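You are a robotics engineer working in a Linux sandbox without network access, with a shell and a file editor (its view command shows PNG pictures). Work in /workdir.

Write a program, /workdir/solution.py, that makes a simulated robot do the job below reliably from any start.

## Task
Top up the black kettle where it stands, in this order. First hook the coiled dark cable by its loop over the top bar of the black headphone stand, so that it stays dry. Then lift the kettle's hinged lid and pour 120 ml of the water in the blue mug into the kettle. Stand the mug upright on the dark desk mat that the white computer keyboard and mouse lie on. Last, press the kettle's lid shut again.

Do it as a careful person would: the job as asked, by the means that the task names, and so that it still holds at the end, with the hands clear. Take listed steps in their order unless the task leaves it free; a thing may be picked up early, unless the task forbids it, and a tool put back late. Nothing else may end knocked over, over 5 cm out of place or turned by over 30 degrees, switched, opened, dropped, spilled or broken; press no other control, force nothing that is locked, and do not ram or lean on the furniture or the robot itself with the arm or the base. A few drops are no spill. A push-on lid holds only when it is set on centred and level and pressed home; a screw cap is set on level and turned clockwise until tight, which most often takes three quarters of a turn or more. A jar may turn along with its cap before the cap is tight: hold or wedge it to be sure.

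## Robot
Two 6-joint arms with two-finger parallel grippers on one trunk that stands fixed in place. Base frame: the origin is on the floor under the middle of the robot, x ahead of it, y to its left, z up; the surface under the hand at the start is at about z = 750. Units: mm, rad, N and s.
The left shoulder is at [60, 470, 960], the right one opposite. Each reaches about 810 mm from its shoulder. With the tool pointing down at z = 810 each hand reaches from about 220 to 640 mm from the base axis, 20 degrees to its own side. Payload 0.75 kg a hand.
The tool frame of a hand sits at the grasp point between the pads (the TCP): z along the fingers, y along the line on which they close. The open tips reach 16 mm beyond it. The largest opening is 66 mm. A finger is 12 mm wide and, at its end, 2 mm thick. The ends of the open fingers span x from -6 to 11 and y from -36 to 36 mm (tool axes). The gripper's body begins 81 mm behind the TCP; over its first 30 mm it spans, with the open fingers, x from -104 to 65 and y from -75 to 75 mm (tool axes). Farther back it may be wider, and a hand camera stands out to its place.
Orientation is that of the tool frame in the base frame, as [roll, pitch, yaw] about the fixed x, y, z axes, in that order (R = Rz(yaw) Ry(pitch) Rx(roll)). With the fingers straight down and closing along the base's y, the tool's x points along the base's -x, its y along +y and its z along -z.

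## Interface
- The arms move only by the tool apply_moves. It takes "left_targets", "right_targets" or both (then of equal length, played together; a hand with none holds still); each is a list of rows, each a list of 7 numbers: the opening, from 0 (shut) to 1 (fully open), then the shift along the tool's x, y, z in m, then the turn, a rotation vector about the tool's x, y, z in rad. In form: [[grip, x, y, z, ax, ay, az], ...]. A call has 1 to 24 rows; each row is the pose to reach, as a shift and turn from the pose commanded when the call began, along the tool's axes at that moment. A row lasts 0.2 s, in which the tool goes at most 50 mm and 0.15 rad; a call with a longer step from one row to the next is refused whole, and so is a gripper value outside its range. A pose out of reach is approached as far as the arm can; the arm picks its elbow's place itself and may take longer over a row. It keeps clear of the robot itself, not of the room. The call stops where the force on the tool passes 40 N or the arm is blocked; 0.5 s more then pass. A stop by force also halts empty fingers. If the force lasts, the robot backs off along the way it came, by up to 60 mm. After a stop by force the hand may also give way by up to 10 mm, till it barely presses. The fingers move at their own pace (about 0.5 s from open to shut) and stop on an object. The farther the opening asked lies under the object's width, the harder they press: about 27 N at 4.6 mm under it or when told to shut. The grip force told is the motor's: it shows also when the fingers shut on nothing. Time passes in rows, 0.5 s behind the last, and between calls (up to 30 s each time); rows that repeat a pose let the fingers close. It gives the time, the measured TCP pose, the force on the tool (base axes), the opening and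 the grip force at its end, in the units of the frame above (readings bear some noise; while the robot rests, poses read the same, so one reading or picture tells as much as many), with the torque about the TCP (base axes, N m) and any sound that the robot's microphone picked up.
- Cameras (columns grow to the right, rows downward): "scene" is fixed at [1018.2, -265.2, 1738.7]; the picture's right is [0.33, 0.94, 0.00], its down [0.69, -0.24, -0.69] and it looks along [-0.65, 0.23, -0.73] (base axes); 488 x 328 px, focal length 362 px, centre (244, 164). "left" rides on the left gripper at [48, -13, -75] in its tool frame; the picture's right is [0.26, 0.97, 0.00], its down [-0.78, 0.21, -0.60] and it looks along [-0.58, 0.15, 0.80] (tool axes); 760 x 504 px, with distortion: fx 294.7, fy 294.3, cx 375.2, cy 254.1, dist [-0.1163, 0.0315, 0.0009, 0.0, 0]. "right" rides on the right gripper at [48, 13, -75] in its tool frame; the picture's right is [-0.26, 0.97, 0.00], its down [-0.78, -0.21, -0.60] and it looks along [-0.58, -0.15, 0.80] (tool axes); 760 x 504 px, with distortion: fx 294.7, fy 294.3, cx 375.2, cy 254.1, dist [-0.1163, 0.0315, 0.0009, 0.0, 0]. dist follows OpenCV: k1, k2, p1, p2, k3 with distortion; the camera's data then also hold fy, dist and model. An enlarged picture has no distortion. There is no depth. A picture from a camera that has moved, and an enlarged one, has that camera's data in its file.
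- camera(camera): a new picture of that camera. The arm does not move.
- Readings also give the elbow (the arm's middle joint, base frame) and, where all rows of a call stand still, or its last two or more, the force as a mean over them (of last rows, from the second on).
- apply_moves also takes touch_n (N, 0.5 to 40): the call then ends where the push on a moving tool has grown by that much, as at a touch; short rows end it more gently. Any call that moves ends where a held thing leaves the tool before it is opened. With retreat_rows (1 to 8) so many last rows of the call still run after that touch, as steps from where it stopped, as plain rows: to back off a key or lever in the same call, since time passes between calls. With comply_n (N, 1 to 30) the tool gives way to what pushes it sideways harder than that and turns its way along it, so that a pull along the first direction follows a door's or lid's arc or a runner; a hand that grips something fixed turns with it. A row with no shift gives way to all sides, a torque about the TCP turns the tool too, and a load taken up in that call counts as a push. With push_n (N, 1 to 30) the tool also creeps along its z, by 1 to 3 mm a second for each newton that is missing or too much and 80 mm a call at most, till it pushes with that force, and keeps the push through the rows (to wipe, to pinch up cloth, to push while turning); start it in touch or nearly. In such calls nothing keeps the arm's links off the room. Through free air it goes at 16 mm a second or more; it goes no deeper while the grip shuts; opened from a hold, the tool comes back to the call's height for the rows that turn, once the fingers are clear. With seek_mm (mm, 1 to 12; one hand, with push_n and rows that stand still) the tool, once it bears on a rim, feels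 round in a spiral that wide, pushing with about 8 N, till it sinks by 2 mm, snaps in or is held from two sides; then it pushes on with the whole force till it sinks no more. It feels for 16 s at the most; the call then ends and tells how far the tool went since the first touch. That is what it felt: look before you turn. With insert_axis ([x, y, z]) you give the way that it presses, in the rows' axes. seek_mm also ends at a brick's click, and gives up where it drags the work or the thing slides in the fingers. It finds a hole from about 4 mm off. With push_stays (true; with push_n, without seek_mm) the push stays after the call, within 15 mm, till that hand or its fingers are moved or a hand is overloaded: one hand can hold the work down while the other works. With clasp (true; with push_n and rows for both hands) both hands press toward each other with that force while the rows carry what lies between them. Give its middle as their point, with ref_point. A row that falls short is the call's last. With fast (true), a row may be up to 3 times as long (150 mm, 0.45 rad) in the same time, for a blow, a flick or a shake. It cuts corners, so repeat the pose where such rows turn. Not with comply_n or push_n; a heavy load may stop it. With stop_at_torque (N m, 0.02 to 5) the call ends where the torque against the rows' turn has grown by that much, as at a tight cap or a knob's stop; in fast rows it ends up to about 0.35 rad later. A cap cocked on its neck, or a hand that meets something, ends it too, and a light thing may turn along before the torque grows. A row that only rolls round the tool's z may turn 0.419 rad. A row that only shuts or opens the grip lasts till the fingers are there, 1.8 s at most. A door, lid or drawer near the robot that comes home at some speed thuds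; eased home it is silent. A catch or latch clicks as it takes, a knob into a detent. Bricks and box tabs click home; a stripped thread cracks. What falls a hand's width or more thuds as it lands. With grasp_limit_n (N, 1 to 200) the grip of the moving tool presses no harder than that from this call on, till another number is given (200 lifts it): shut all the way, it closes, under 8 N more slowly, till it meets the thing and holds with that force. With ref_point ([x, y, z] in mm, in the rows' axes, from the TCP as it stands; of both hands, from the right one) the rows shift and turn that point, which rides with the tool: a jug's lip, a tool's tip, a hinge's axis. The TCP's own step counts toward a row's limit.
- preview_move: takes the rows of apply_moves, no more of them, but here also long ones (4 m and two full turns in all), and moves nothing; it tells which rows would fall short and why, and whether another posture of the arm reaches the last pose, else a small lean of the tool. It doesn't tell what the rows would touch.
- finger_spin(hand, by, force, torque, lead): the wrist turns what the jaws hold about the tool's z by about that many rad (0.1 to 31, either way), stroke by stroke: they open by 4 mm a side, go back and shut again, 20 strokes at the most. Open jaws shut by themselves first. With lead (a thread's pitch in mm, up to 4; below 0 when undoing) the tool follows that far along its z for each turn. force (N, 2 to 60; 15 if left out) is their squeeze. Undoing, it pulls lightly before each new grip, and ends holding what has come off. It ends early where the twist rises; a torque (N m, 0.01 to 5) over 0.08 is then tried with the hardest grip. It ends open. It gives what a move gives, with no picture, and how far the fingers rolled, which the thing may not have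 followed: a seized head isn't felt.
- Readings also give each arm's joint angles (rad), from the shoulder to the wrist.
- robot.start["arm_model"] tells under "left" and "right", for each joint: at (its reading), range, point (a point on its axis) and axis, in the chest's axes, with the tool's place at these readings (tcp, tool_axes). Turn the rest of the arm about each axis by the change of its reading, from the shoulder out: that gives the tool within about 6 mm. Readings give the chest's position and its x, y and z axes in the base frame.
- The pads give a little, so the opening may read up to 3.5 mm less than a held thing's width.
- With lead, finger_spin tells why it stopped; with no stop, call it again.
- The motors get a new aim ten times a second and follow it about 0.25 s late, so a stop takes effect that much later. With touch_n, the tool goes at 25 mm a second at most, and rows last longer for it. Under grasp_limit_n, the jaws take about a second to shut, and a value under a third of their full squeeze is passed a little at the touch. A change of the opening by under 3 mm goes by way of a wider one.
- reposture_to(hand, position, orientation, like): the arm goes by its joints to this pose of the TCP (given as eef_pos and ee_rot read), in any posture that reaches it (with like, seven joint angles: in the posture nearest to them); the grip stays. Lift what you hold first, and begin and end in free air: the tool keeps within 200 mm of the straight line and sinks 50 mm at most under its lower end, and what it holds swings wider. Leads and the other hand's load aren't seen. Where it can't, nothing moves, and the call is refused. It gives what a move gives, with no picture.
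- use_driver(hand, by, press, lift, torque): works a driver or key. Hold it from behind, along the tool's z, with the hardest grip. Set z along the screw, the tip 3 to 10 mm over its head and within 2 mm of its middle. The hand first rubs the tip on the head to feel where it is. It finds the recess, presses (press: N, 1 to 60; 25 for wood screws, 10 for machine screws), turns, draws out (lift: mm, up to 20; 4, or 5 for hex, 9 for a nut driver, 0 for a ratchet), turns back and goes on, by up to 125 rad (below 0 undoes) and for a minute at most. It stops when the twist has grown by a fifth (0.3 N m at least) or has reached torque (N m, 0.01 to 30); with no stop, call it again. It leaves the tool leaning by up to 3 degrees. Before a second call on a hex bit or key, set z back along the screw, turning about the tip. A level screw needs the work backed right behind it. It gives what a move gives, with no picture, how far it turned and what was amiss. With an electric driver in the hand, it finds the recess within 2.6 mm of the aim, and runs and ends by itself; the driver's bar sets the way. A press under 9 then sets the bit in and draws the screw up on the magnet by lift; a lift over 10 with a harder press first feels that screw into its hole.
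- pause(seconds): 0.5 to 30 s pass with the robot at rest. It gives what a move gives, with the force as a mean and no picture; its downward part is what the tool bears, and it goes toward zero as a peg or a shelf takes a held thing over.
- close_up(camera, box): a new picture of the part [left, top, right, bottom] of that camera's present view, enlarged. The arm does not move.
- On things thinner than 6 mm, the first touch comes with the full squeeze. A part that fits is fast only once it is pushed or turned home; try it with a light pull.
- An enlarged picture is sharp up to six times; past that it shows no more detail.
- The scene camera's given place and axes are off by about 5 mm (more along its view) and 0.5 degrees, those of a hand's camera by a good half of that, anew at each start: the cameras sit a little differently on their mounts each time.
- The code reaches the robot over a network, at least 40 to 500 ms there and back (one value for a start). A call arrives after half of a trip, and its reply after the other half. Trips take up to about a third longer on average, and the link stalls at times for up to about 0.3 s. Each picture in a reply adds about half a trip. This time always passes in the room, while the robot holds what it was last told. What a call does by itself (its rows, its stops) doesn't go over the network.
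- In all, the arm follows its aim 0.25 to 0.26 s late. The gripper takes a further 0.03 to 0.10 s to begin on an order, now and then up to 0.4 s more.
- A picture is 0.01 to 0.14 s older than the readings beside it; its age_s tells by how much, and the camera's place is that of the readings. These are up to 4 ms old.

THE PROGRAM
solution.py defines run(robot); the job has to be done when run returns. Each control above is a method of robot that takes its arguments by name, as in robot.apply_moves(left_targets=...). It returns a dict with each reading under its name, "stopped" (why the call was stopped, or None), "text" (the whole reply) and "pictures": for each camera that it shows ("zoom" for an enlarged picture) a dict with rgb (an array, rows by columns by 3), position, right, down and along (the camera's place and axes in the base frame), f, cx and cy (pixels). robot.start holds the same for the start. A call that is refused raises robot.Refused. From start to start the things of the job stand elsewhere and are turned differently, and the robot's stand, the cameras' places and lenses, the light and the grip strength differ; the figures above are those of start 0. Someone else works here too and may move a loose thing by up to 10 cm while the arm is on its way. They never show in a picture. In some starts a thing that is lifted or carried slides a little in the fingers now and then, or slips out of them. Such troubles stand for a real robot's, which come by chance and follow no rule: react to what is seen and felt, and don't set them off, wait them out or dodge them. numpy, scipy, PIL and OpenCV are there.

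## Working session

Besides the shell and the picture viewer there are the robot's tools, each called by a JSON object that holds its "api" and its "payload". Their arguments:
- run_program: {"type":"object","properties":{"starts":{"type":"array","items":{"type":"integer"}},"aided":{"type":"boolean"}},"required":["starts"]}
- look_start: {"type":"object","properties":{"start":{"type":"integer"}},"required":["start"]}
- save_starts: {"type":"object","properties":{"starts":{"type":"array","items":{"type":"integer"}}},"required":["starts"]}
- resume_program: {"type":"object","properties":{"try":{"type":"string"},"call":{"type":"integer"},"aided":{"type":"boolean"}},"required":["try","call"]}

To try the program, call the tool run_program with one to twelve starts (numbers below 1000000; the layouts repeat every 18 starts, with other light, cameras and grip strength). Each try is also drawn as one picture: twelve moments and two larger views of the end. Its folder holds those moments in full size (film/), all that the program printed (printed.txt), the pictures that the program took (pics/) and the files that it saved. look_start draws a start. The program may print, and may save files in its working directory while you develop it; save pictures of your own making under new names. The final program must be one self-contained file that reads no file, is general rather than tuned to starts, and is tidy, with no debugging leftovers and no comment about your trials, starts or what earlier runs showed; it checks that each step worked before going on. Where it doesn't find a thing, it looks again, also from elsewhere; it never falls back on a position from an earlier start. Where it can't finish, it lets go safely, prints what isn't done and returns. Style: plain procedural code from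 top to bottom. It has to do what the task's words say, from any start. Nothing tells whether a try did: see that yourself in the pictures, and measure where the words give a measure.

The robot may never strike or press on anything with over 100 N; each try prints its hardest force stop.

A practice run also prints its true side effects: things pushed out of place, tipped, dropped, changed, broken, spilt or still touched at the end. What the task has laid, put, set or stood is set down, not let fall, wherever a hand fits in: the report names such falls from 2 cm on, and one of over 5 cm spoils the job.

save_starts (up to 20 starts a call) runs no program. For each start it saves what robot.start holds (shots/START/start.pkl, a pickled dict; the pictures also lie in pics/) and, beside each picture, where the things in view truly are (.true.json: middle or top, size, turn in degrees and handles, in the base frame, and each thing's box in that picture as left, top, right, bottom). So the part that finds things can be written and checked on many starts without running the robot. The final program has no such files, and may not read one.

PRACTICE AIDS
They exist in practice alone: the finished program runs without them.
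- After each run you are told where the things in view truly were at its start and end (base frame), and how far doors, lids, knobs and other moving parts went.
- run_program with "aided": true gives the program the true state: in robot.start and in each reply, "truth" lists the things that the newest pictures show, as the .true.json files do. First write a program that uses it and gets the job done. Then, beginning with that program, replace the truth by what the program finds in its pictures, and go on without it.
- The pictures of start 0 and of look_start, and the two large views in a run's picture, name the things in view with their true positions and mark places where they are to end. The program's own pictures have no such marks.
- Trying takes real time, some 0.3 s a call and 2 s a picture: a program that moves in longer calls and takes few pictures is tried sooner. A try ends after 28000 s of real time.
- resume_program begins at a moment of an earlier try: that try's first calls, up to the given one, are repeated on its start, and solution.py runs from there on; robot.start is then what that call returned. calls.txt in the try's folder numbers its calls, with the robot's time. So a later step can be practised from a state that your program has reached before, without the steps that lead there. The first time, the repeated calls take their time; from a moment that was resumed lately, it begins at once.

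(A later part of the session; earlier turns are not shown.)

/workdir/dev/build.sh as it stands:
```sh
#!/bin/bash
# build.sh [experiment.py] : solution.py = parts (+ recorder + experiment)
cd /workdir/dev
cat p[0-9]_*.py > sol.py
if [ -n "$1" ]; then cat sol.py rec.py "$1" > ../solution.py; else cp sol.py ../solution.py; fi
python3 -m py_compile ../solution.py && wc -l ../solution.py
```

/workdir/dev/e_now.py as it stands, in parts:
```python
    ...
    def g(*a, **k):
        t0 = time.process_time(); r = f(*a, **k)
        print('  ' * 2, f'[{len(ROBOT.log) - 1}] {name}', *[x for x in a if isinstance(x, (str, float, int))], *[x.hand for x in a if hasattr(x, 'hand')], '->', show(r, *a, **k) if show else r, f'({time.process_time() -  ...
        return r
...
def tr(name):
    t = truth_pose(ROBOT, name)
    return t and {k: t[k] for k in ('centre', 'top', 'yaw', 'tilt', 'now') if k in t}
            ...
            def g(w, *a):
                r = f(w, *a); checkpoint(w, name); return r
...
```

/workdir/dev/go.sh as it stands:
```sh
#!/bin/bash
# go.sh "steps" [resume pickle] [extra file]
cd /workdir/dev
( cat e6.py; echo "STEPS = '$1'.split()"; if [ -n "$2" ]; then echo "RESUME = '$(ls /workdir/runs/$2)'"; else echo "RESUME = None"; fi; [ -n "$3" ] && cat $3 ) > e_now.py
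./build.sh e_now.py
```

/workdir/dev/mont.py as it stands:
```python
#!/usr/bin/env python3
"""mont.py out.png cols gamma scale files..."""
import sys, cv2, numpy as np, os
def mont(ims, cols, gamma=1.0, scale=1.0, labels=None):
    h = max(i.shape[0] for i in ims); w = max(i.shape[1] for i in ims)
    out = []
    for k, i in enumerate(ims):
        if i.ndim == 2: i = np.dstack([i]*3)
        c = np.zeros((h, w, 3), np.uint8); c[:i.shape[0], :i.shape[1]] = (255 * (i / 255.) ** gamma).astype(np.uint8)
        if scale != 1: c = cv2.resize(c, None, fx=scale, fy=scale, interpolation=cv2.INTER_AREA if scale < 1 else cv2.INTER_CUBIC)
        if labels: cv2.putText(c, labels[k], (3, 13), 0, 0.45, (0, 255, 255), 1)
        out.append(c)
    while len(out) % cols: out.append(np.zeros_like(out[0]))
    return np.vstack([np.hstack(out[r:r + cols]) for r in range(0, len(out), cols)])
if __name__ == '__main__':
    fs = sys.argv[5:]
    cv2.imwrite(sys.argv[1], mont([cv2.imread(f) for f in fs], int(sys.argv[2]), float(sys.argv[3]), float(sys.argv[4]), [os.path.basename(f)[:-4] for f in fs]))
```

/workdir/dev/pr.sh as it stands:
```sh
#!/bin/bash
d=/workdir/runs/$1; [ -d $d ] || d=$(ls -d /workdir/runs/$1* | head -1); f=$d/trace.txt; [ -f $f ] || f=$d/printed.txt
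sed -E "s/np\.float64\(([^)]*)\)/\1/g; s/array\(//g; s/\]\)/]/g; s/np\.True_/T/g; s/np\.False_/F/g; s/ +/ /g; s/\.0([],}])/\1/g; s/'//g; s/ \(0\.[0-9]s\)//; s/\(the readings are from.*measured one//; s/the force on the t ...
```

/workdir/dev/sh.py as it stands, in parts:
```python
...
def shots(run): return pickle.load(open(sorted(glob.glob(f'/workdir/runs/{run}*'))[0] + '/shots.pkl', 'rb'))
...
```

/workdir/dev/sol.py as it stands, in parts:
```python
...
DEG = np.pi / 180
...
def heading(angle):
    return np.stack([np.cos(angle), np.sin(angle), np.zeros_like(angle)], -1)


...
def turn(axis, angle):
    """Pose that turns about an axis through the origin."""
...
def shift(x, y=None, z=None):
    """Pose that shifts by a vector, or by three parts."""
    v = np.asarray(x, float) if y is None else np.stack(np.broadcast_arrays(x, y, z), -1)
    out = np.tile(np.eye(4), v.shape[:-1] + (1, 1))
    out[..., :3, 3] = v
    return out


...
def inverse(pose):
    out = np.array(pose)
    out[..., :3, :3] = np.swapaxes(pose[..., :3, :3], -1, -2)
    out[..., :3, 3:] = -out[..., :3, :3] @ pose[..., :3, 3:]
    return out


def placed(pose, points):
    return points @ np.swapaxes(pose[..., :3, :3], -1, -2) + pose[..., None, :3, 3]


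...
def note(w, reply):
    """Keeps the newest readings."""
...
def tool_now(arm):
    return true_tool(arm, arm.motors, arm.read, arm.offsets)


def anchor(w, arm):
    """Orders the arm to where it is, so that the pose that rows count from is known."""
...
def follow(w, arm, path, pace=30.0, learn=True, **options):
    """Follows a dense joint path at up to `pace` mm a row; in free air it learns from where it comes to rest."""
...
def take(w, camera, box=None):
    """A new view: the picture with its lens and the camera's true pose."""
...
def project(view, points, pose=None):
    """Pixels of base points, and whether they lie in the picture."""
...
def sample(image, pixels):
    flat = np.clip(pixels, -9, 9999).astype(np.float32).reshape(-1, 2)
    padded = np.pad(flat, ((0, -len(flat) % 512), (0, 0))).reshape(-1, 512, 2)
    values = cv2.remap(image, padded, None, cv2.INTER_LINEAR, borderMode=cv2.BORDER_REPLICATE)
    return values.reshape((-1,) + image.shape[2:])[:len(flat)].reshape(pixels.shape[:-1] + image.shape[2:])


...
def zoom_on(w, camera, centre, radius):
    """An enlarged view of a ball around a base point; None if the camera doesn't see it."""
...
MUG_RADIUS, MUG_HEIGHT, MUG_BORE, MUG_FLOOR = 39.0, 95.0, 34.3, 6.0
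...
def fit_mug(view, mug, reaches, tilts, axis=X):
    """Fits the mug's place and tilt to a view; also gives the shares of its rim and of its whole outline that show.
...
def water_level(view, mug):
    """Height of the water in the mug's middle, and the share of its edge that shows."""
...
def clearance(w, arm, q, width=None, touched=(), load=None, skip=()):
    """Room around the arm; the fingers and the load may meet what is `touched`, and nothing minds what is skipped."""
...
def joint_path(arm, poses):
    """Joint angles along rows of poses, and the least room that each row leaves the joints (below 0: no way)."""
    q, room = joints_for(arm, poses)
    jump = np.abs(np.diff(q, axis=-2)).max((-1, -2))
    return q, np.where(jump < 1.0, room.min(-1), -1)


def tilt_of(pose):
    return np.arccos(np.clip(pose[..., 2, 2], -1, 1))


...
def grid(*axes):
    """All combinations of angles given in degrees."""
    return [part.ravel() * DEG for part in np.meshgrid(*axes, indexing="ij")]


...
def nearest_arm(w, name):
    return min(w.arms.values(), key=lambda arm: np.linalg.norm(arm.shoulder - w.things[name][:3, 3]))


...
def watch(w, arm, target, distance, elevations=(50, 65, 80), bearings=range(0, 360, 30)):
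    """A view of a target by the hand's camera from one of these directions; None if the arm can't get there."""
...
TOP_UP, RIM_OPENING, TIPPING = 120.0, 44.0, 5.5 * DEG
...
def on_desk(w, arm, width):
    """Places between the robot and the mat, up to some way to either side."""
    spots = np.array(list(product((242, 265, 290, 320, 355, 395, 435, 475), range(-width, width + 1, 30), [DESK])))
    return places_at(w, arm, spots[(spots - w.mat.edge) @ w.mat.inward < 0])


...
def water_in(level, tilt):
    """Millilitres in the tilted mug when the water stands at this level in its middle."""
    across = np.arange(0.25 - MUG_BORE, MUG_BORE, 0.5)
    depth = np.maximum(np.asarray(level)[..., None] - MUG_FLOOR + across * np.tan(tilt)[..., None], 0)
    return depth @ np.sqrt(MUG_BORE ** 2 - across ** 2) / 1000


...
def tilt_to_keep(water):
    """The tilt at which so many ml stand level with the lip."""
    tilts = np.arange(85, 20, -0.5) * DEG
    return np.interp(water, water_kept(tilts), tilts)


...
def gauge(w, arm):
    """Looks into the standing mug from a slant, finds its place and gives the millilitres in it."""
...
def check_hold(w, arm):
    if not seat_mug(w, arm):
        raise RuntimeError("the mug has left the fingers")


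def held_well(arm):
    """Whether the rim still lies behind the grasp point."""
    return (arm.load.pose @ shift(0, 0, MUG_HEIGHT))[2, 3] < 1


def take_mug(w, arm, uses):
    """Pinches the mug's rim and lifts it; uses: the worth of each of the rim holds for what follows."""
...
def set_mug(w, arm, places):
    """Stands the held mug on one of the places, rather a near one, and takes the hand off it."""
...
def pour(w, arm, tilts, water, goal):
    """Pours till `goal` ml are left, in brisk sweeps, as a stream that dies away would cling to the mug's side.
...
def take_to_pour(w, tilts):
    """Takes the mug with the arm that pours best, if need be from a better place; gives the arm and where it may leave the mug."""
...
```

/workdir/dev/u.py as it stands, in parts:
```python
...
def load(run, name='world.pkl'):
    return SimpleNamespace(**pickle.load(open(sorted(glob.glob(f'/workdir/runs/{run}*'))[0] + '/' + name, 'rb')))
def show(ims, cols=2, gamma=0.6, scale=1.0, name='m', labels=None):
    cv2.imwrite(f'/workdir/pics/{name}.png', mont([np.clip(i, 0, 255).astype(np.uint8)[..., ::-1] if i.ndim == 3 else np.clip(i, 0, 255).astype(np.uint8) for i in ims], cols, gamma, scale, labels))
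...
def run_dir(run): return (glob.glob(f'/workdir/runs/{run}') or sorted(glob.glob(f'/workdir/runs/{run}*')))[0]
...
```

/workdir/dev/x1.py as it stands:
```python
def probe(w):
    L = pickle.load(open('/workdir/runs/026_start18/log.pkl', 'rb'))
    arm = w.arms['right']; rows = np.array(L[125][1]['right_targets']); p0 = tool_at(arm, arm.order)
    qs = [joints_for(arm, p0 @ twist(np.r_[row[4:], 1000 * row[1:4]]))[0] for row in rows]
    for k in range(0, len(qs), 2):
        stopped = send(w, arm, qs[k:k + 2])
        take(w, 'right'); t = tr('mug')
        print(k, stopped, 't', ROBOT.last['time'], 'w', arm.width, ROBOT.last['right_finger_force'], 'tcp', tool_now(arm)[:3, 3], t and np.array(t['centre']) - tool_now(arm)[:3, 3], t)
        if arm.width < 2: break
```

View /workdir/pics/m.png

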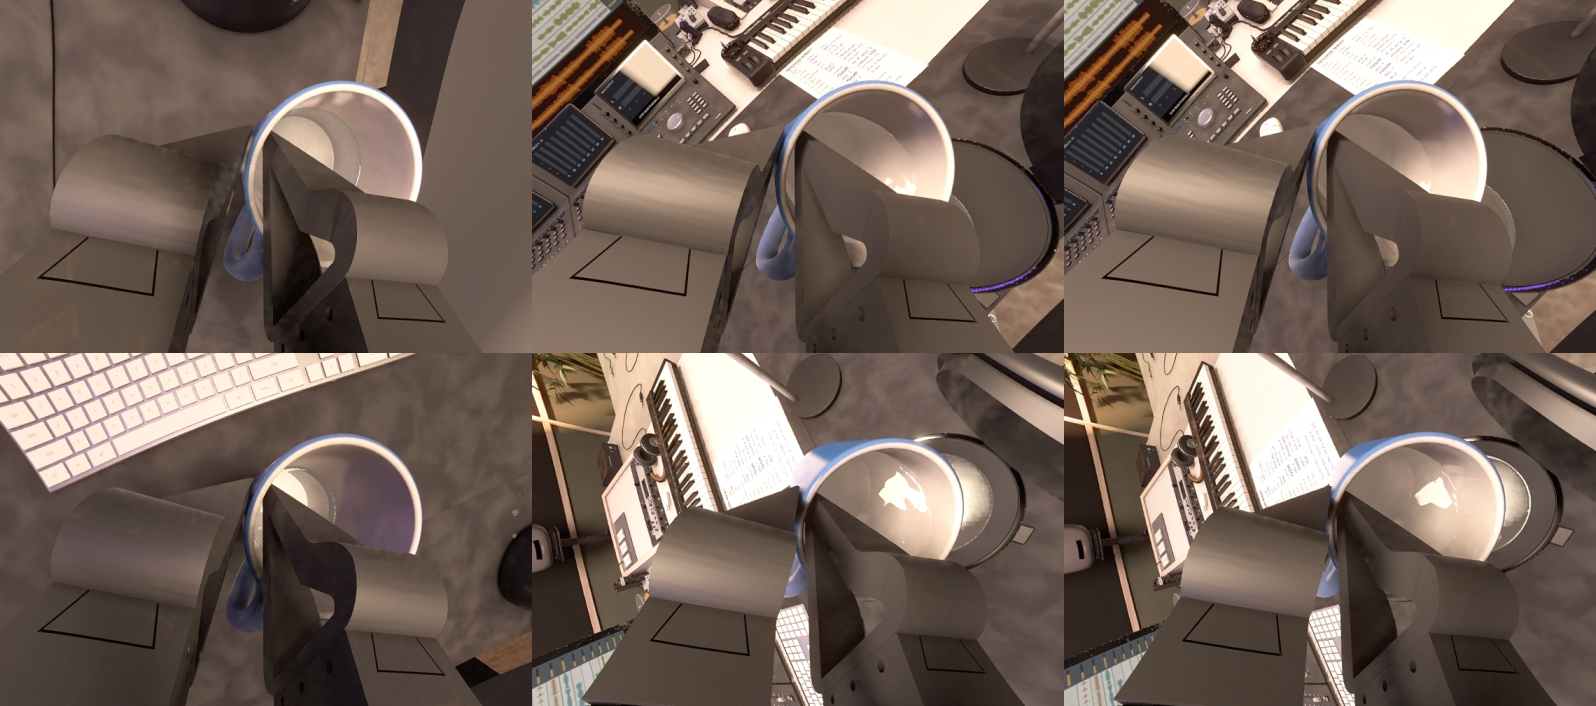

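```bash
cd /workdir/dev; cat > t82.py <<'E'
from u import *
import re
def held_shots(run):
    """(call, view, mug pose, last gauge, next gauge) for each seat_mug"""
    d = run_dir(run); S = pickle.load(open(d + '/shots.pkl', 'rb')); T = open(d + '/trace.txt').read()
    gauges = [(int(c), float(g)) for c, g in re.findall(r'\[(\d+)\] gauge \w+ -> ([\d.]+)', T)]
    sweeps = [(int(c), float(a), float(b)) for c, a, b in re.findall(r'\[(\d+)\] sweep_to_keep ([\d.]+) ([\d.]+)', T)]
    for c, h in re.findall(r'\[(\d+)\] seat_mug (\w+) -> \(True', T):
        c = int(c); v = max((v for v in S if v.camera == h and v.call <= c), key=lambda v: v.call)
        nxt = next((u for u in S if u.call > c), None)
        if nxt is None or not nxt.loads[h]:
            mug, rim, _ = fit_mug(v, v.tool @ v.loads[h][1], (6, 3, 1.5), (0.003, 0.003))
        else: mug = v.tool @ nxt.loads[h][1]
        g0 = max(g for g in gauges if g[0] < c); g1 = min([g for g in gauges if g[0] > c] or [(9999, np.nan)])
        done = [s for s in sweeps if g0[0] < s[0] < c]; left = [s for s in sweeps if c <= s[0] < g1[0]]
        known = g0[1] if not done else g1[1] if not left else np.nan
        yield v, mug, known, (done[-1][2] if done else np.nan)
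if __name__ == '__main__':
  for run in sys.argv[1:]:
    print(run, end=': ')
    for v, mug, known, aim in held_shots(run):
        level, edge = water_level(v, mug)
        print(f"[{v.call} {tilt_of(mug)/DEG:.0f}° {known:.0f}{'' if np.isnan(aim) else f'/{aim:.0f}'} -> {water_in(level, tilt_of(mug)):.0f} e{edge:.2f}]", end=' ')
    print(flush=True)
E
python3 t82.py 026_start{16,23,28,29,37,43,53}
```

```text
026_start16: [91 13° 187 -> 182 e0.19] [94 1° 187 -> 182 e0.28] [97 26° 187 -> 163 e0.07] [102 41° 187 -> 167 e0.08] [109 38° nan/127 -> 108 e0.06] [113 42° nan/127 -> 138 e0.09] [122 6° 80/67 -> 73 e0.10] [125 0° 80/67 -> 79 e0.01] [145 2° 80 -> 80 e0.13] [148 1° 80 -> 80 e0.11] [152 26° 80 -> 67 e0.13] [157 41° 80 -> 76 e0.11] [161 41° 80 -> 77 e0.07] [170 1° 53/67 -> 75 e0.11] [173 0° 53/67 -> 76 e0.12] 
026_start23: [106 1° 179 -> 181 e0.24] [109 1° 179 -> 184 e0.10] [112 27° 179 -> 179 e0.12] [117 41° 179 -> 162 e0.04] [124 41° nan/119 -> 110 e0.03] [137 5° 52/59 -> 64 e0.12] [140 0° 52/59 -> 63 e0.10] 
026_start28: [96 2° 177 -> 184 e0.21] [99 0° 177 -> 184 e0.23] [103 27° 177 -> 177 e0.22] [108 42° 177 -> 163 e0.10] [115 43° nan/117 -> 99 e0.08] [124 1° 61/57 -> 65 e0.20] [127 0° 61/57 -> 66 e0.21] 
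026_start29: [98 1° 184 -> 181 e0.28] [101 1° 184 -> 182 e0.29] [109 27° 184 -> 180 e0.06] [114 42° 184 -> 169 e0.04] [121 42° nan/124 -> 113 e0.04] [135 0° 51/64 -> 66 e0.17] [138 1° 51/64 -> 66 e0.15] 
026_start37: [92 0° 182 -> 180 e0.28] [95 0° 182 -> 181 e0.30] [102 26° 182 -> 179 e0.07] [107 42° 182 -> 168 e0.03] [114 42° nan/122 -> 113 e0.05] [128 2° 57/62 -> 70 e0.18] [131 0° 57/62 -> 71 e0.16] 
026_start43: [105 3° 186 -> 182 e0.13] [108 4° 186 -> 182 e0.19] [111 26° 186 -> 181 e0.17] [116 41° 186 -> 164 e0.05] [123 40° nan/126 -> 132 e0.03] [136 2° 61/66 -> 77 e0.13] [139 0° 61/66 -> 76 e0.12] 
026_start53: [94 1° 183 -> 182 e0.19] [97 0° 183 -> 183 e0.20] [101 7° 183 -> 186 e0.07] [104 0° 183 -> 182 e0.08] [121 2° 183 -> 183 e0.19] [124 5° 183 -> 185 e0.19] [129 27° 183 -> 180 e0.08] [133 41° 183 -> 171 e0.06] [140 40° nan/123 -> 148 e0.04] [148 2° 86/63 -> 101 e0.24] [151 0° 86/63 -> 100 e0.27] [169 2° 86 -> 90 e0.10] [172 2° 86 -> 95 e0.14] [175 26° 86 -> 97 e0.22] [179 41° 86 -> 89 e0.05] [187 4° 75/63 -> 88 e0.19] [190 0° 75/63 -> 86 e0.17] [208 2° 75 -> 78 e0.11] [211 2° 75 -> 74 e0.18] [214 26° 75 -> 86 e0.17] [218 41° 75 -> 84 e0.04] [222 40° 75 -> 79 e0.05] [230 1° 65/63 -> 77 e0.22] [233 1° 65/63 -> 76 e0.21] 
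```

```bash
cd /workdir/dev; cat > t83.py <<'E'
from u import *
from t82 import held_shots
def rings(v, mug, levels, crop=None, scale=1):
    im = (255 * (v.rgb / 255.) ** 1.0).astype(np.uint8)
    c = project(v, placed(mug, np.array([[0, 0, 60.]])))[0][0]; r = int(v.f * 0.30)
    M = np.array([[1, 0, r - c[0]], [0, 1, r - c[1]]]) * (260 / r)
    im = cv2.warpAffine(im, M, (520, 520), flags=cv2.INTER_CUBIC); raw = im.copy()
    out = heading(np.arange(0, 360, 4) * DEG); ring = MUG_BORE * (out - (out @ mug[2, :3] / mug[2, 2])[:, None] * Z)
    for level, col in zip(levels, [(0, 255, 0), (255, 0, 0), (0, 128, 255)]):
        for p in project(v, placed(mug @ shift(level * Z), ring))[0]: cv2.circle(im, tuple(np.round(M @ np.r_[p, 1]).astype(int)), 1, col, -1)
    return raw, im
if __name__ == '__main__':
  ims = []
  for run, c0, c1 in (('026_start29', 145, 138), ('026_start43', None, 139)):
    S = pickle.load(open(run_dir(run) + '/shots.pkl', 'rb'))
    v = [v for v in S if v.camera != 'scene' and v.f > 400][-1]
    mug = fit_mug(v, v.things['mug'], (4, 2, 1), (0.03, 0.03))[0]; l0 = water_level(v, mug)
    u, m2, *_ = next(x for x in held_shots(run) if x[0].call == c1); l1 = water_level(u, m2)
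    print(v.call, l0, l1, tilt_of(mug) / DEG)
    ims += [*rings(v, mug, [l0[0], l1[0], MUG_FLOOR]), *rings(u, m2, [l0[0], l1[0], MUG_FLOOR])]
  show(ims, 4, 1.0, 0.9)
E
python3 t83.py
```

```text
145 (np.float64(19.74302073034748), np.float64(0.43333333333333335)) (np.float64(23.950646240413484), np.float64(0.15)) 0.3493092289236723
146 (np.float64(22.616516611384235), np.float64(0.5111111111111111)) (np.float64(26.496469703168643), np.float64(0.11666666666666667)) 0.43131789206311033
```

View /workdir/pics/m.png

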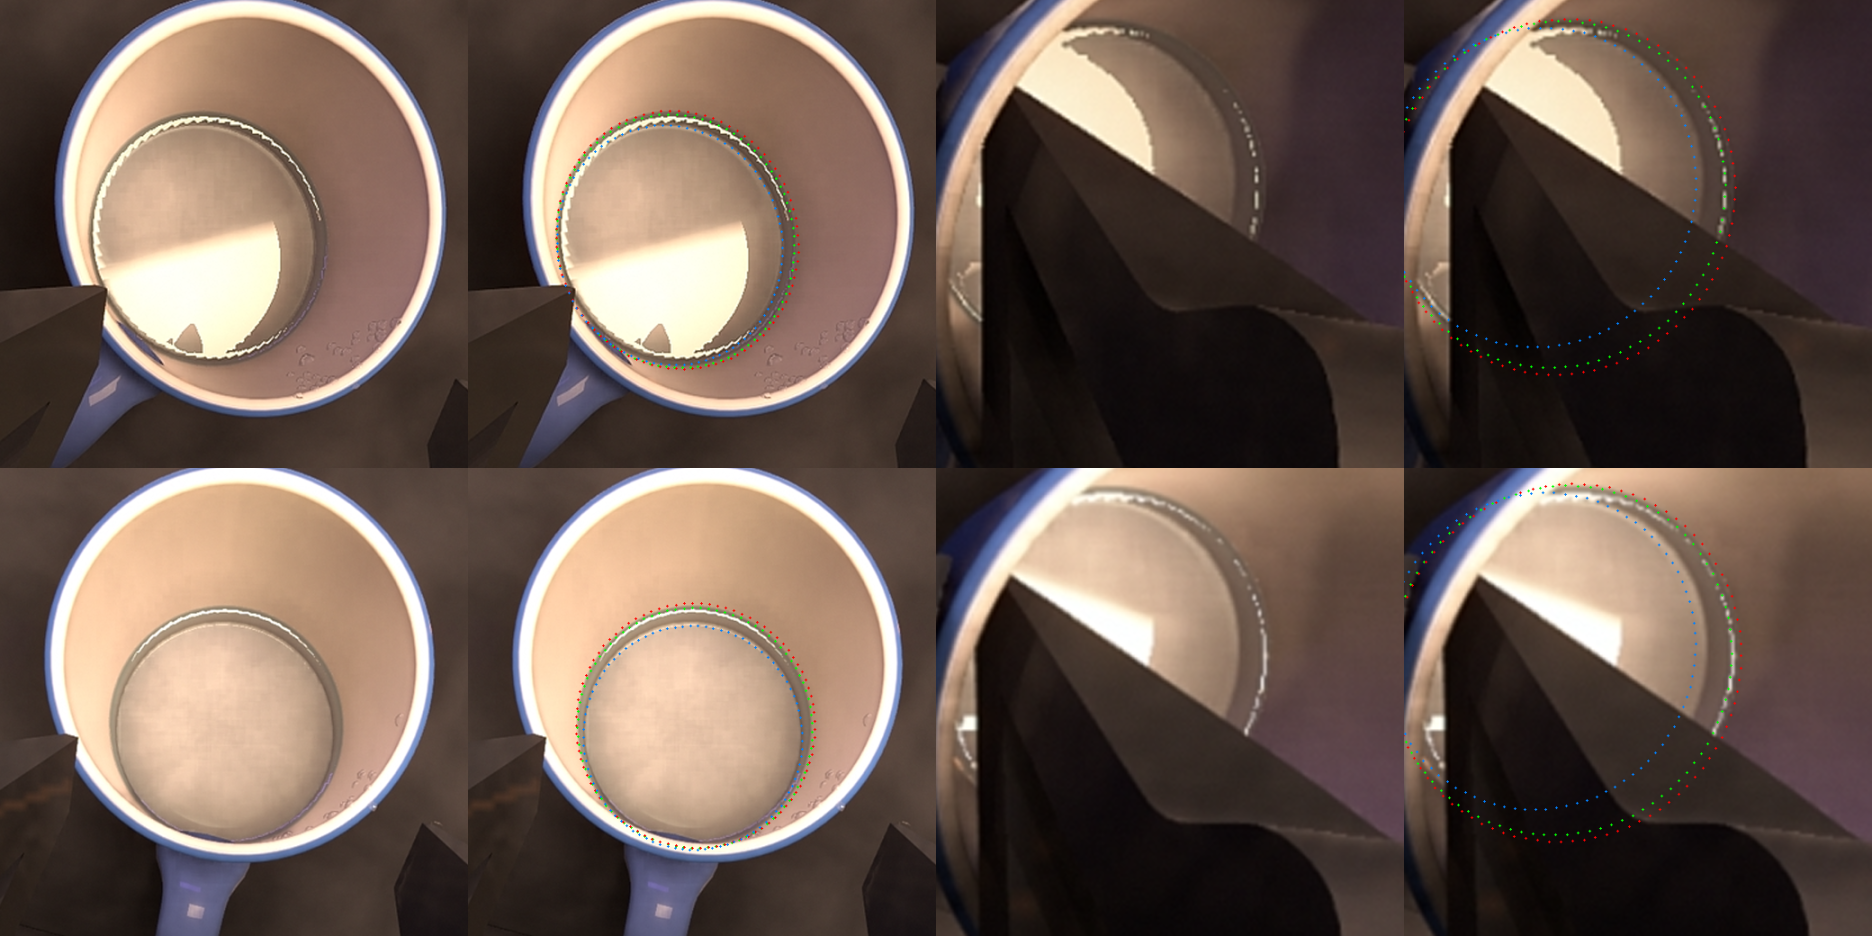

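```bash
cd /workdir/dev; sed -n 122,136p ../runs/026_start29/calls.txt | tr '\n' ';'; cat > dump.py <<'E'
def dump(w, arm):
    mug = tool_now(arm) @ arm.load.pose; top = mug[:3, 3] + 60 * mug[:3, 2]
    phi, up, dx = grid(np.arange(0, 360, 15), np.array([40, 90, 140]) / DEG, np.array([0, -60, -120]) / DEG)
    s = np.linspace(0, 1, 25)
    mugs = shift(top + s[:, None] * (up[:, None, None] * Z + dx[:, None, None] * X)) @ turn(heading(phi)[:, None], 112 * DEG * s) @ shift(-top) @ mug
    q, room = joint_path(arm, mugs @ inverse(arm.load.pose))
    clear = clearance(w, arm, q).min(-1)
    k = np.argmax(np.minimum(room / DEG, clear / 2)); print('dump', room[k] / DEG, clear[k])
    follow(w, arm, q[k], 25); w.robot.pause(seconds=6); take(w, 'scene'); print(tr('mug'))
E
cat dump.py > x1.py; cat >> x1.py <<'E'
def probe(w):
    L = pickle.load(open('/workdir/runs/026_start29/log.pkl', 'rb'))
    S = pickle.load(open('/workdir/runs/026_start29/shots.pkl', 'rb')); v = next(v for v in S if v.call == 123)
    arm = w.arms['left']; arm.load = SimpleNamespace(name='mug', pose=v.loads['left'][1]); arm.opening = 0
    note(w, L[124][2]); print('start', tilt_of(tool_now(arm) @ arm.load.pose) / DEG)
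    ROBOT.pause(seconds=1.5)
    rows = np.array(L[126][1]['left_targets']); k = np.linalg.norm(rows[:, 4:], axis=1).argmax(); print(np.linalg.norm(rows[:, 4:], axis=1) / DEG)
    note(w, ROBOT.apply_moves(left_targets=rows[:k + 1].tolist()))
    print('peak by readings', tilt_of(tool_now(arm) @ arm.load.pose) / DEG, arm.motors / DEG)
    check_hold(w, arm); zoom_on(w, 'left', (w.things['mug'] @ shift(0, 0, 60))[:3, 3], 60)
E
./go.sh probe "026_start29/pour.pkl" x1.py
```

```text
122 351.9 s close_up;123 352.8 s close_up;124 355.0 s apply_moves;125 357.3 s pause;126 361.3 s apply_moves;127 367.0 s apply_moves;128 371.8 s apply_moves;129 376.6 s apply_moves;130 381.4 s apply_moves;131 386.3 s apply_moves;132 391.1 s apply_moves;133 395.9 s apply_moves;134 400.7 s apply_moves;135 401.0 s camera;136 401.5 s close_up;2081 ../solution.py
```

{"api": "resume_program", "payload": {"try": "026_start29", "call": 124, "aided": true}}

```text
start 29: the program ran to its end; ended at 357 s after 5 calls; force stops 0; side effects: mug blue tipped; mug blue is still touched; mug blue does not stay where it was left; picture: runs/028_start29/film.png
truly, at the start (base frame, mm): coiled cable middle [248.0, -399.0, 757.0], turned 78.0 degrees; headphone stand top [409.0, -454.0, 1020.0], turned 160.0 degrees; kettle lid middle [338.0, -107.0, 949.0], turned to -0.0 degrees (shut 0.0, open 82.0); mug middle [290.0, 103.0, 797.0], turned 55.0 degrees; kettle middle [322.0, -131.0, 848.0], turned -122.0 degrees; desk mat middle [666.0, 255.0, 751.0], turned -91.0 degrees; headphone stand middle [406.0, -462.0, 890.0], turned 160.0 degrees
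truly, at the end (base frame, mm): coiled cable middle [415.0, -445.0, 977.0], turned -38.0 degrees; headphone stand top [409.0, -454.0, 1020.0], turned 160.0 degrees; kettle lid middle [311.0, -149.0, 1006.0], turned to 81.8 degrees (shut 0.0, open 82.0); mug middle [420.0, -73.0, 1033.0], turned 88.0 degrees; kettle middle [322.0, -131.0, 848.0], turned -122.0 degrees; desk mat middle [666.0, 255.0, 751.0], turned -91.0 degrees; kettle switch middle [228.0, -100.0, 772.0], turned to 0.0 degrees (shut 0.0, open 14.0)
truly, parts that move: kettle lid turns from 0 (shut) to 82 (open) degrees: -0 at the start, -0 to 81.8 on the way, 81.8 at the end; space key slides from 0 (shut) to 2 (open) mm: -0 at the start, -0 to -0 on the way, -0 at the end; right alt key slides from 0 (shut) to 2 (open) mm: -0 at the start, -0 to -0 on the way, -0 at the end; fn key slides from 0 (shut) to 2 (open) mm: -0 at the start, -0 to -0 on the way, -0 at the end; alt key slides from 0 (shut) to 2 (open) mm: -0 at the start, -0 to -0 on the way, -0 at the end; ctrl key slides from 0 (shut) to 2 (open) mm: -0 at the start, -0 to -0 on the way, -0 at the end; number pad zero key slides from 0 (shut) to 2 (open) mm: -0 at the start, -0 to -0 on the way, -0 at the end; arrow right key slides from 0 (shut) to 2 (open) mm: -0 at the start, -0 to -0 on the way, -0 at the end
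```

```bash
cd /workdir/dev; ./pr.sh 028_start29; cat dump.py > x1.py; cat >> x1.py <<'E'
def probe(w):
    L = pickle.load(open('/workdir/runs/026_start29/log.pkl', 'rb'))
    S = pickle.load(open('/workdir/runs/026_start29/shots.pkl', 'rb')); v = next(v for v in S if v.call == 123)
    arm = w.arms['left']; arm.load = SimpleNamespace(name='mug', pose=v.loads['left'][1]); arm.opening = 0
    for i in range(125, 135): note(w, getattr(ROBOT, L[i][0])(**L[i][1]))
    anchor(w, arm); check_hold(w, arm); zoom_on(w, 'left', (w.things['mug'] @ shift(0, 0, 60))[:3, 3], 60)
    dump(w, arm)
E
./go.sh probe "026_start29/pour.pkl" x1.py
```

```text
== probe
start 41.6
[5.28 11.1 17.0 22.6 28.5 34.3 34.3 34.3 34.3 29.4 23.6 17.7 11.9 5.61 1.04]
peak by readings 75.0 [70.5 30.8 81.7 -113.1 50.8 -111.5 ]
 [4] fit_mug -> (scene 1713 75.3 [0.37 0.9 ])
 [4] fit_mug -> (scene 1713 75.3 [0.37 0.91])
 [4] fit_mug -> (scene 1713 75.3 [0.37 0.9 ])
 [4] fit_mug -> (scene 1713 75.3 [0.37 0.9 ])
 [4] fit_mug -> (left 295 75.3 [0.58 0.28])
 [4] seat_mug left -> (True 75.3 [7. 35. -10.] [0.45 0.02 -0.89] w 7 bend 70 F 3 {[420 -73 1033] 88 t75})
CHECKPOINT probe call 5
2078 ../solution.py
```

{"api": "resume_program", "payload": {"try": "026_start29", "call": 124, "aided": true}}

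```text
start 29: the program ran to its end; ended at 414 s after 18 calls; force stops 0; side effects: mug blue tipped; spilled 62 ml or g; mug blue is still touched; something was spilt; picture: runs/029_start29/film.png
truly, at the start (base frame, mm): coiled cable middle [248.0, -399.0, 757.0], turned 78.0 degrees; headphone stand top [409.0, -454.0, 1020.0], turned 160.0 degrees; kettle lid middle [338.0, -107.0, 949.0], turned to -0.0 degrees (shut 0.0, open 82.0); mug middle [290.0, 103.0, 797.0], turned 55.0 degrees; kettle middle [322.0, -131.0, 848.0], turned -122.0 degrees; desk mat middle [666.0, 255.0, 751.0], turned -91.0 degrees; headphone stand middle [406.0, -462.0, 890.0], turned 160.0 degrees
truly, at the end (base frame, mm): coiled cable middle [415.0, -445.0, 977.0], turned -38.0 degrees; headphone stand top [409.0, -454.0, 1020.0], turned 160.0 degrees; kettle lid middle [311.0, -149.0, 1006.0], turned to 81.8 degrees (shut 0.0, open 82.0); mug middle [527.0, 257.0, 999.0], turned -146.0 degrees; kettle middle [322.0, -131.0, 848.0], turned -122.0 degrees; desk mat middle [666.0, 255.0, 751.0], turned -91.0 degrees; right alt key middle [709.0, 271.0, 759.0], slid to -0.0 (shut 0.0, open 2.0); menu key middle [709.0, 244.0, 759.0], slid to -0.0 (shut 0.0, open 2.0); space key middle [710.0, 344.0, 759.0], slid to -0.0 (shut 0.0, open 2.0); right ctrl key middle [709.0, 216.0, 759.0], slid to -0.0 (shut 0.0, open 2.0); point key middle [728.0, 281.0, 760.0], slid to -0.0 (shut 0.0, open 2.0); comma key middle [728.0, 299.0, 760.0], slid to -0.0 (shut 0.0, open 2.0); slash key middle [728.0, 262.0, 760.0], slid to -0.0 (shut 0.0, open 2.0); m key middle [728.0, 318.0, 760.0], slid to -0.0 (shut 0.0, open 2.0); n key middle [729.0, 336.0, 760.0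], slid to -0.0 (shut 0.0, open 2.0); right shift key middle [728.0, 227.0, 760.0], slid to -0.0 (shut 0.0, open 2.0)
truly, parts that move: kettle lid turns from 0 (shut) to 82 (open) degrees: -0 at the start, -0 to 81.8 on the way, 81.8 at the end; kettle switch turns from 0 (shut) to 14 (open) degrees: 0 at the start, 0 to 0 on the way, 0 at the end; number pad comma key slides from 0 (shut) to 2 (open) mm: -0 at the start, -0 to -0 on the way, -0 at the end; number pad point key slides from 0 (shut) to 2 (open) mm: -0 at the start, -0 to -0 on the way, -0 at the end; number pad ok key slides from 0 (shut) to 2 (open) mm: -0 at the start, -0 to -0 on the way, -0 at the end; number pad zero key slides from 0 (shut) to 2 (open) mm: -0 at the start, -0 to -0 on the way, -0 at the end; number pad three key slides from 0 (shut) to 2 (open) mm: -0 at the start, -0 to -0 on the way, -0 at the end; arrow right key slides from 0 (shut) to 2 (open) mm: -0 at the start, -0 to -0 on the way, -0 at the end
```

```bash
cd /workdir/dev; cat > t84.py <<'E'
from u import *
def unrolled(v, mug, lo=0, hi=60, res=0.15):
    a = np.arange(0, 360, 0.4) * DEG; z = np.arange(hi, lo, -res)
    P = MUG_BORE * heading(a)[None] + z[:, None, None] * Z
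    im = sample(v.rgb, project(v, placed(mug, P.reshape(-1, 3)).reshape(P.shape))[0]).copy()
    im = (255 * (im / 255.) ** 0.8).astype(np.uint8)
    for k in range(lo, hi, 10):
        y = int((hi - k) / res) - 1; cv2.line(im, (0, y), (25, y), (0, 255, 0), 1); cv2.line(im, (875, y), (900, y), (0, 255, 0), 1); cv2.putText(im, str(k), (27, y), 0, 0.4, (0, 255, 0), 1)
    return im
if __name__ == '__main__':
  ims = []
  for run, k in (('026_start29', -1), ('026_start29', 0), ('026_start43', -1), ('024_start12', -1)):
    S = pickle.load(open(run_dir(run) + '/shots.pkl', 'rb'))
    v = [v for v in S if v.camera != 'scene' and v.f > 400][k]
    mug = fit_mug(v, v.things['mug'], (4, 2, 1), (0.03, 0.03))[0]; l0 = water_level(v, mug)
    print(run, v.call, np.array(l0), tilt_of(mug) / DEG, placed(inverse(mug), v.pose[None, :3, 3])[0])
    lo = -10 if k else 30
    im = unrolled(v, mug, lo, lo + 50); y = int((lo + 50 - l0[0]) / 0.15); im[y, ::12] = (255, 0, 0); ims.append(im)
  show(ims, 2, 1.0, 1.0)
E
python3 t84.py
```

```text
026_start29 145 [19.74  0.43] 0.3493092289236723 [ 35.63   8.64 257.16]
026_start29 86 [55.67  0.41] 0.3185050238155201 [ 52.94  32.36 252.12]
026_start43 146 [22.62  0.51] 0.43131789206311033 [ 42.07   3.87 255.71]
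024_start12 144 [22.08  0.34] 0.3608400018566216 [ 24.36  34.99 251.87]
```

View /workdir/pics/m.png

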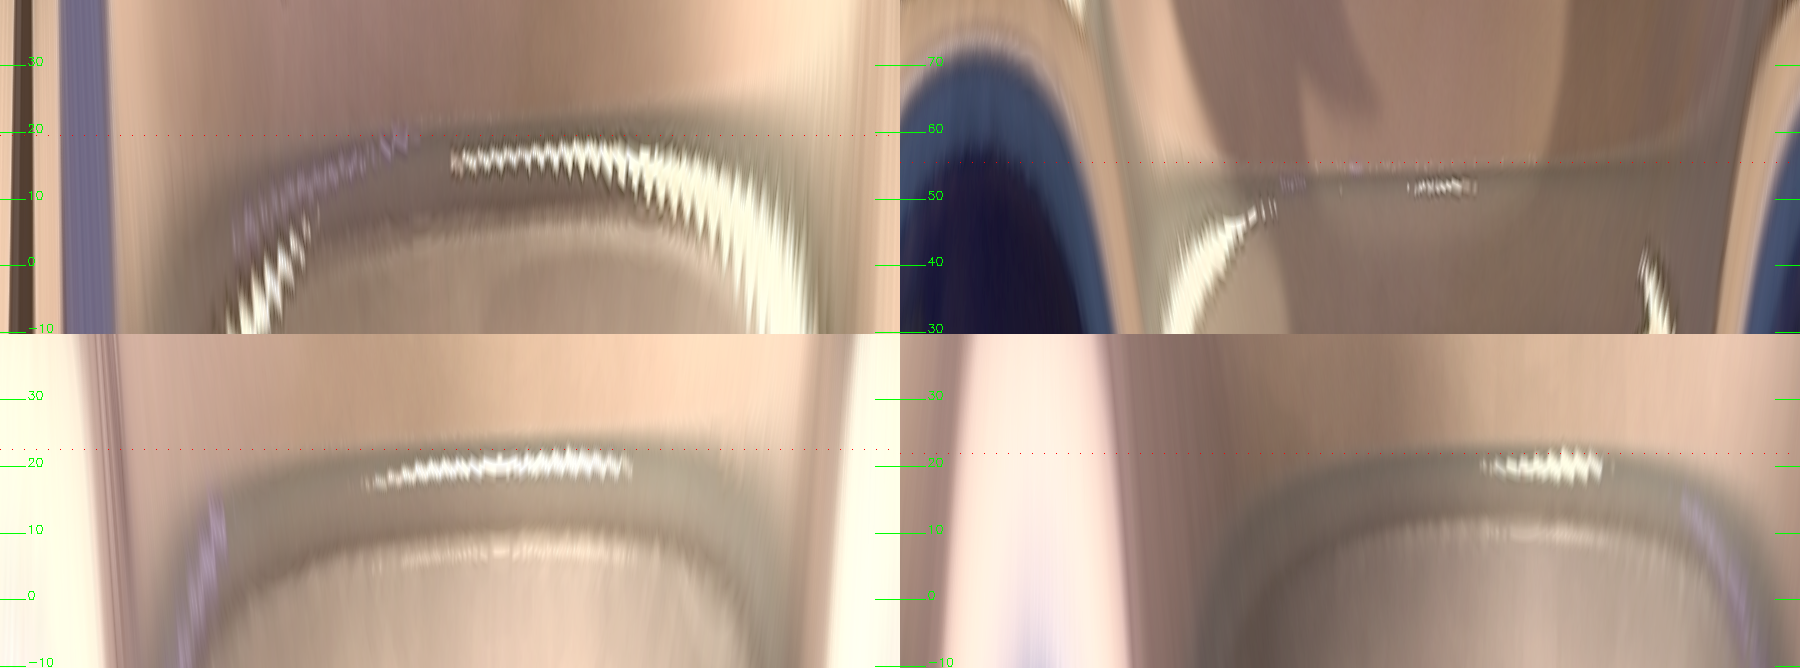

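```bash
cd /workdir/dev; cat dump.py > x1.py; cat >> x1.py <<'E'
def extra_views(w, arm):
    for elevations, bearings in (((50,), range(0, 360, 15)), ((58,), range(0, 360, 15)), ((52,), (60, 75, 90, 105, 120)), ((52,), (240, 255, 270, 285, 300)), ((52,), (150, 165, 180, 195, 210))):
        if watch(w, arm, w.things["mug"][:3, 3] + MUG_HEIGHT * Z, 80, elevations, bearings):
            v = zoom_on(w, arm.hand, w.things["mug"][:3, 3] + 55 * Z, 70); print('EXTRA', v.call)
def probe(w):
    arm = nearest_arm(w, "mug")
    full = water = gauge(w, arm); extra_views(w, arm)
    tilts = np.linspace(min(tilt_to_keep(full) - 7 * DEG, 42 * DEG), tilt_to_keep(full - TOP_UP) + 6 * DEG, 5)
    arm, ends = take_to_pour(w, tilts)
    poured = pour(w, arm, tilts, water, full - TOP_UP); print('POURED', poured)
    set_mug(w, arm, ends if poured and held_well(arm) else on_desk(w, arm, 420))
    gauge(w, arm); extra_views(w, arm)
    take_mug(w, arm, 0); dump(w, arm)
E
./go.sh "survey find_things open_lid probe" "" x1.py
```

```text
2084 ../solution.py
```

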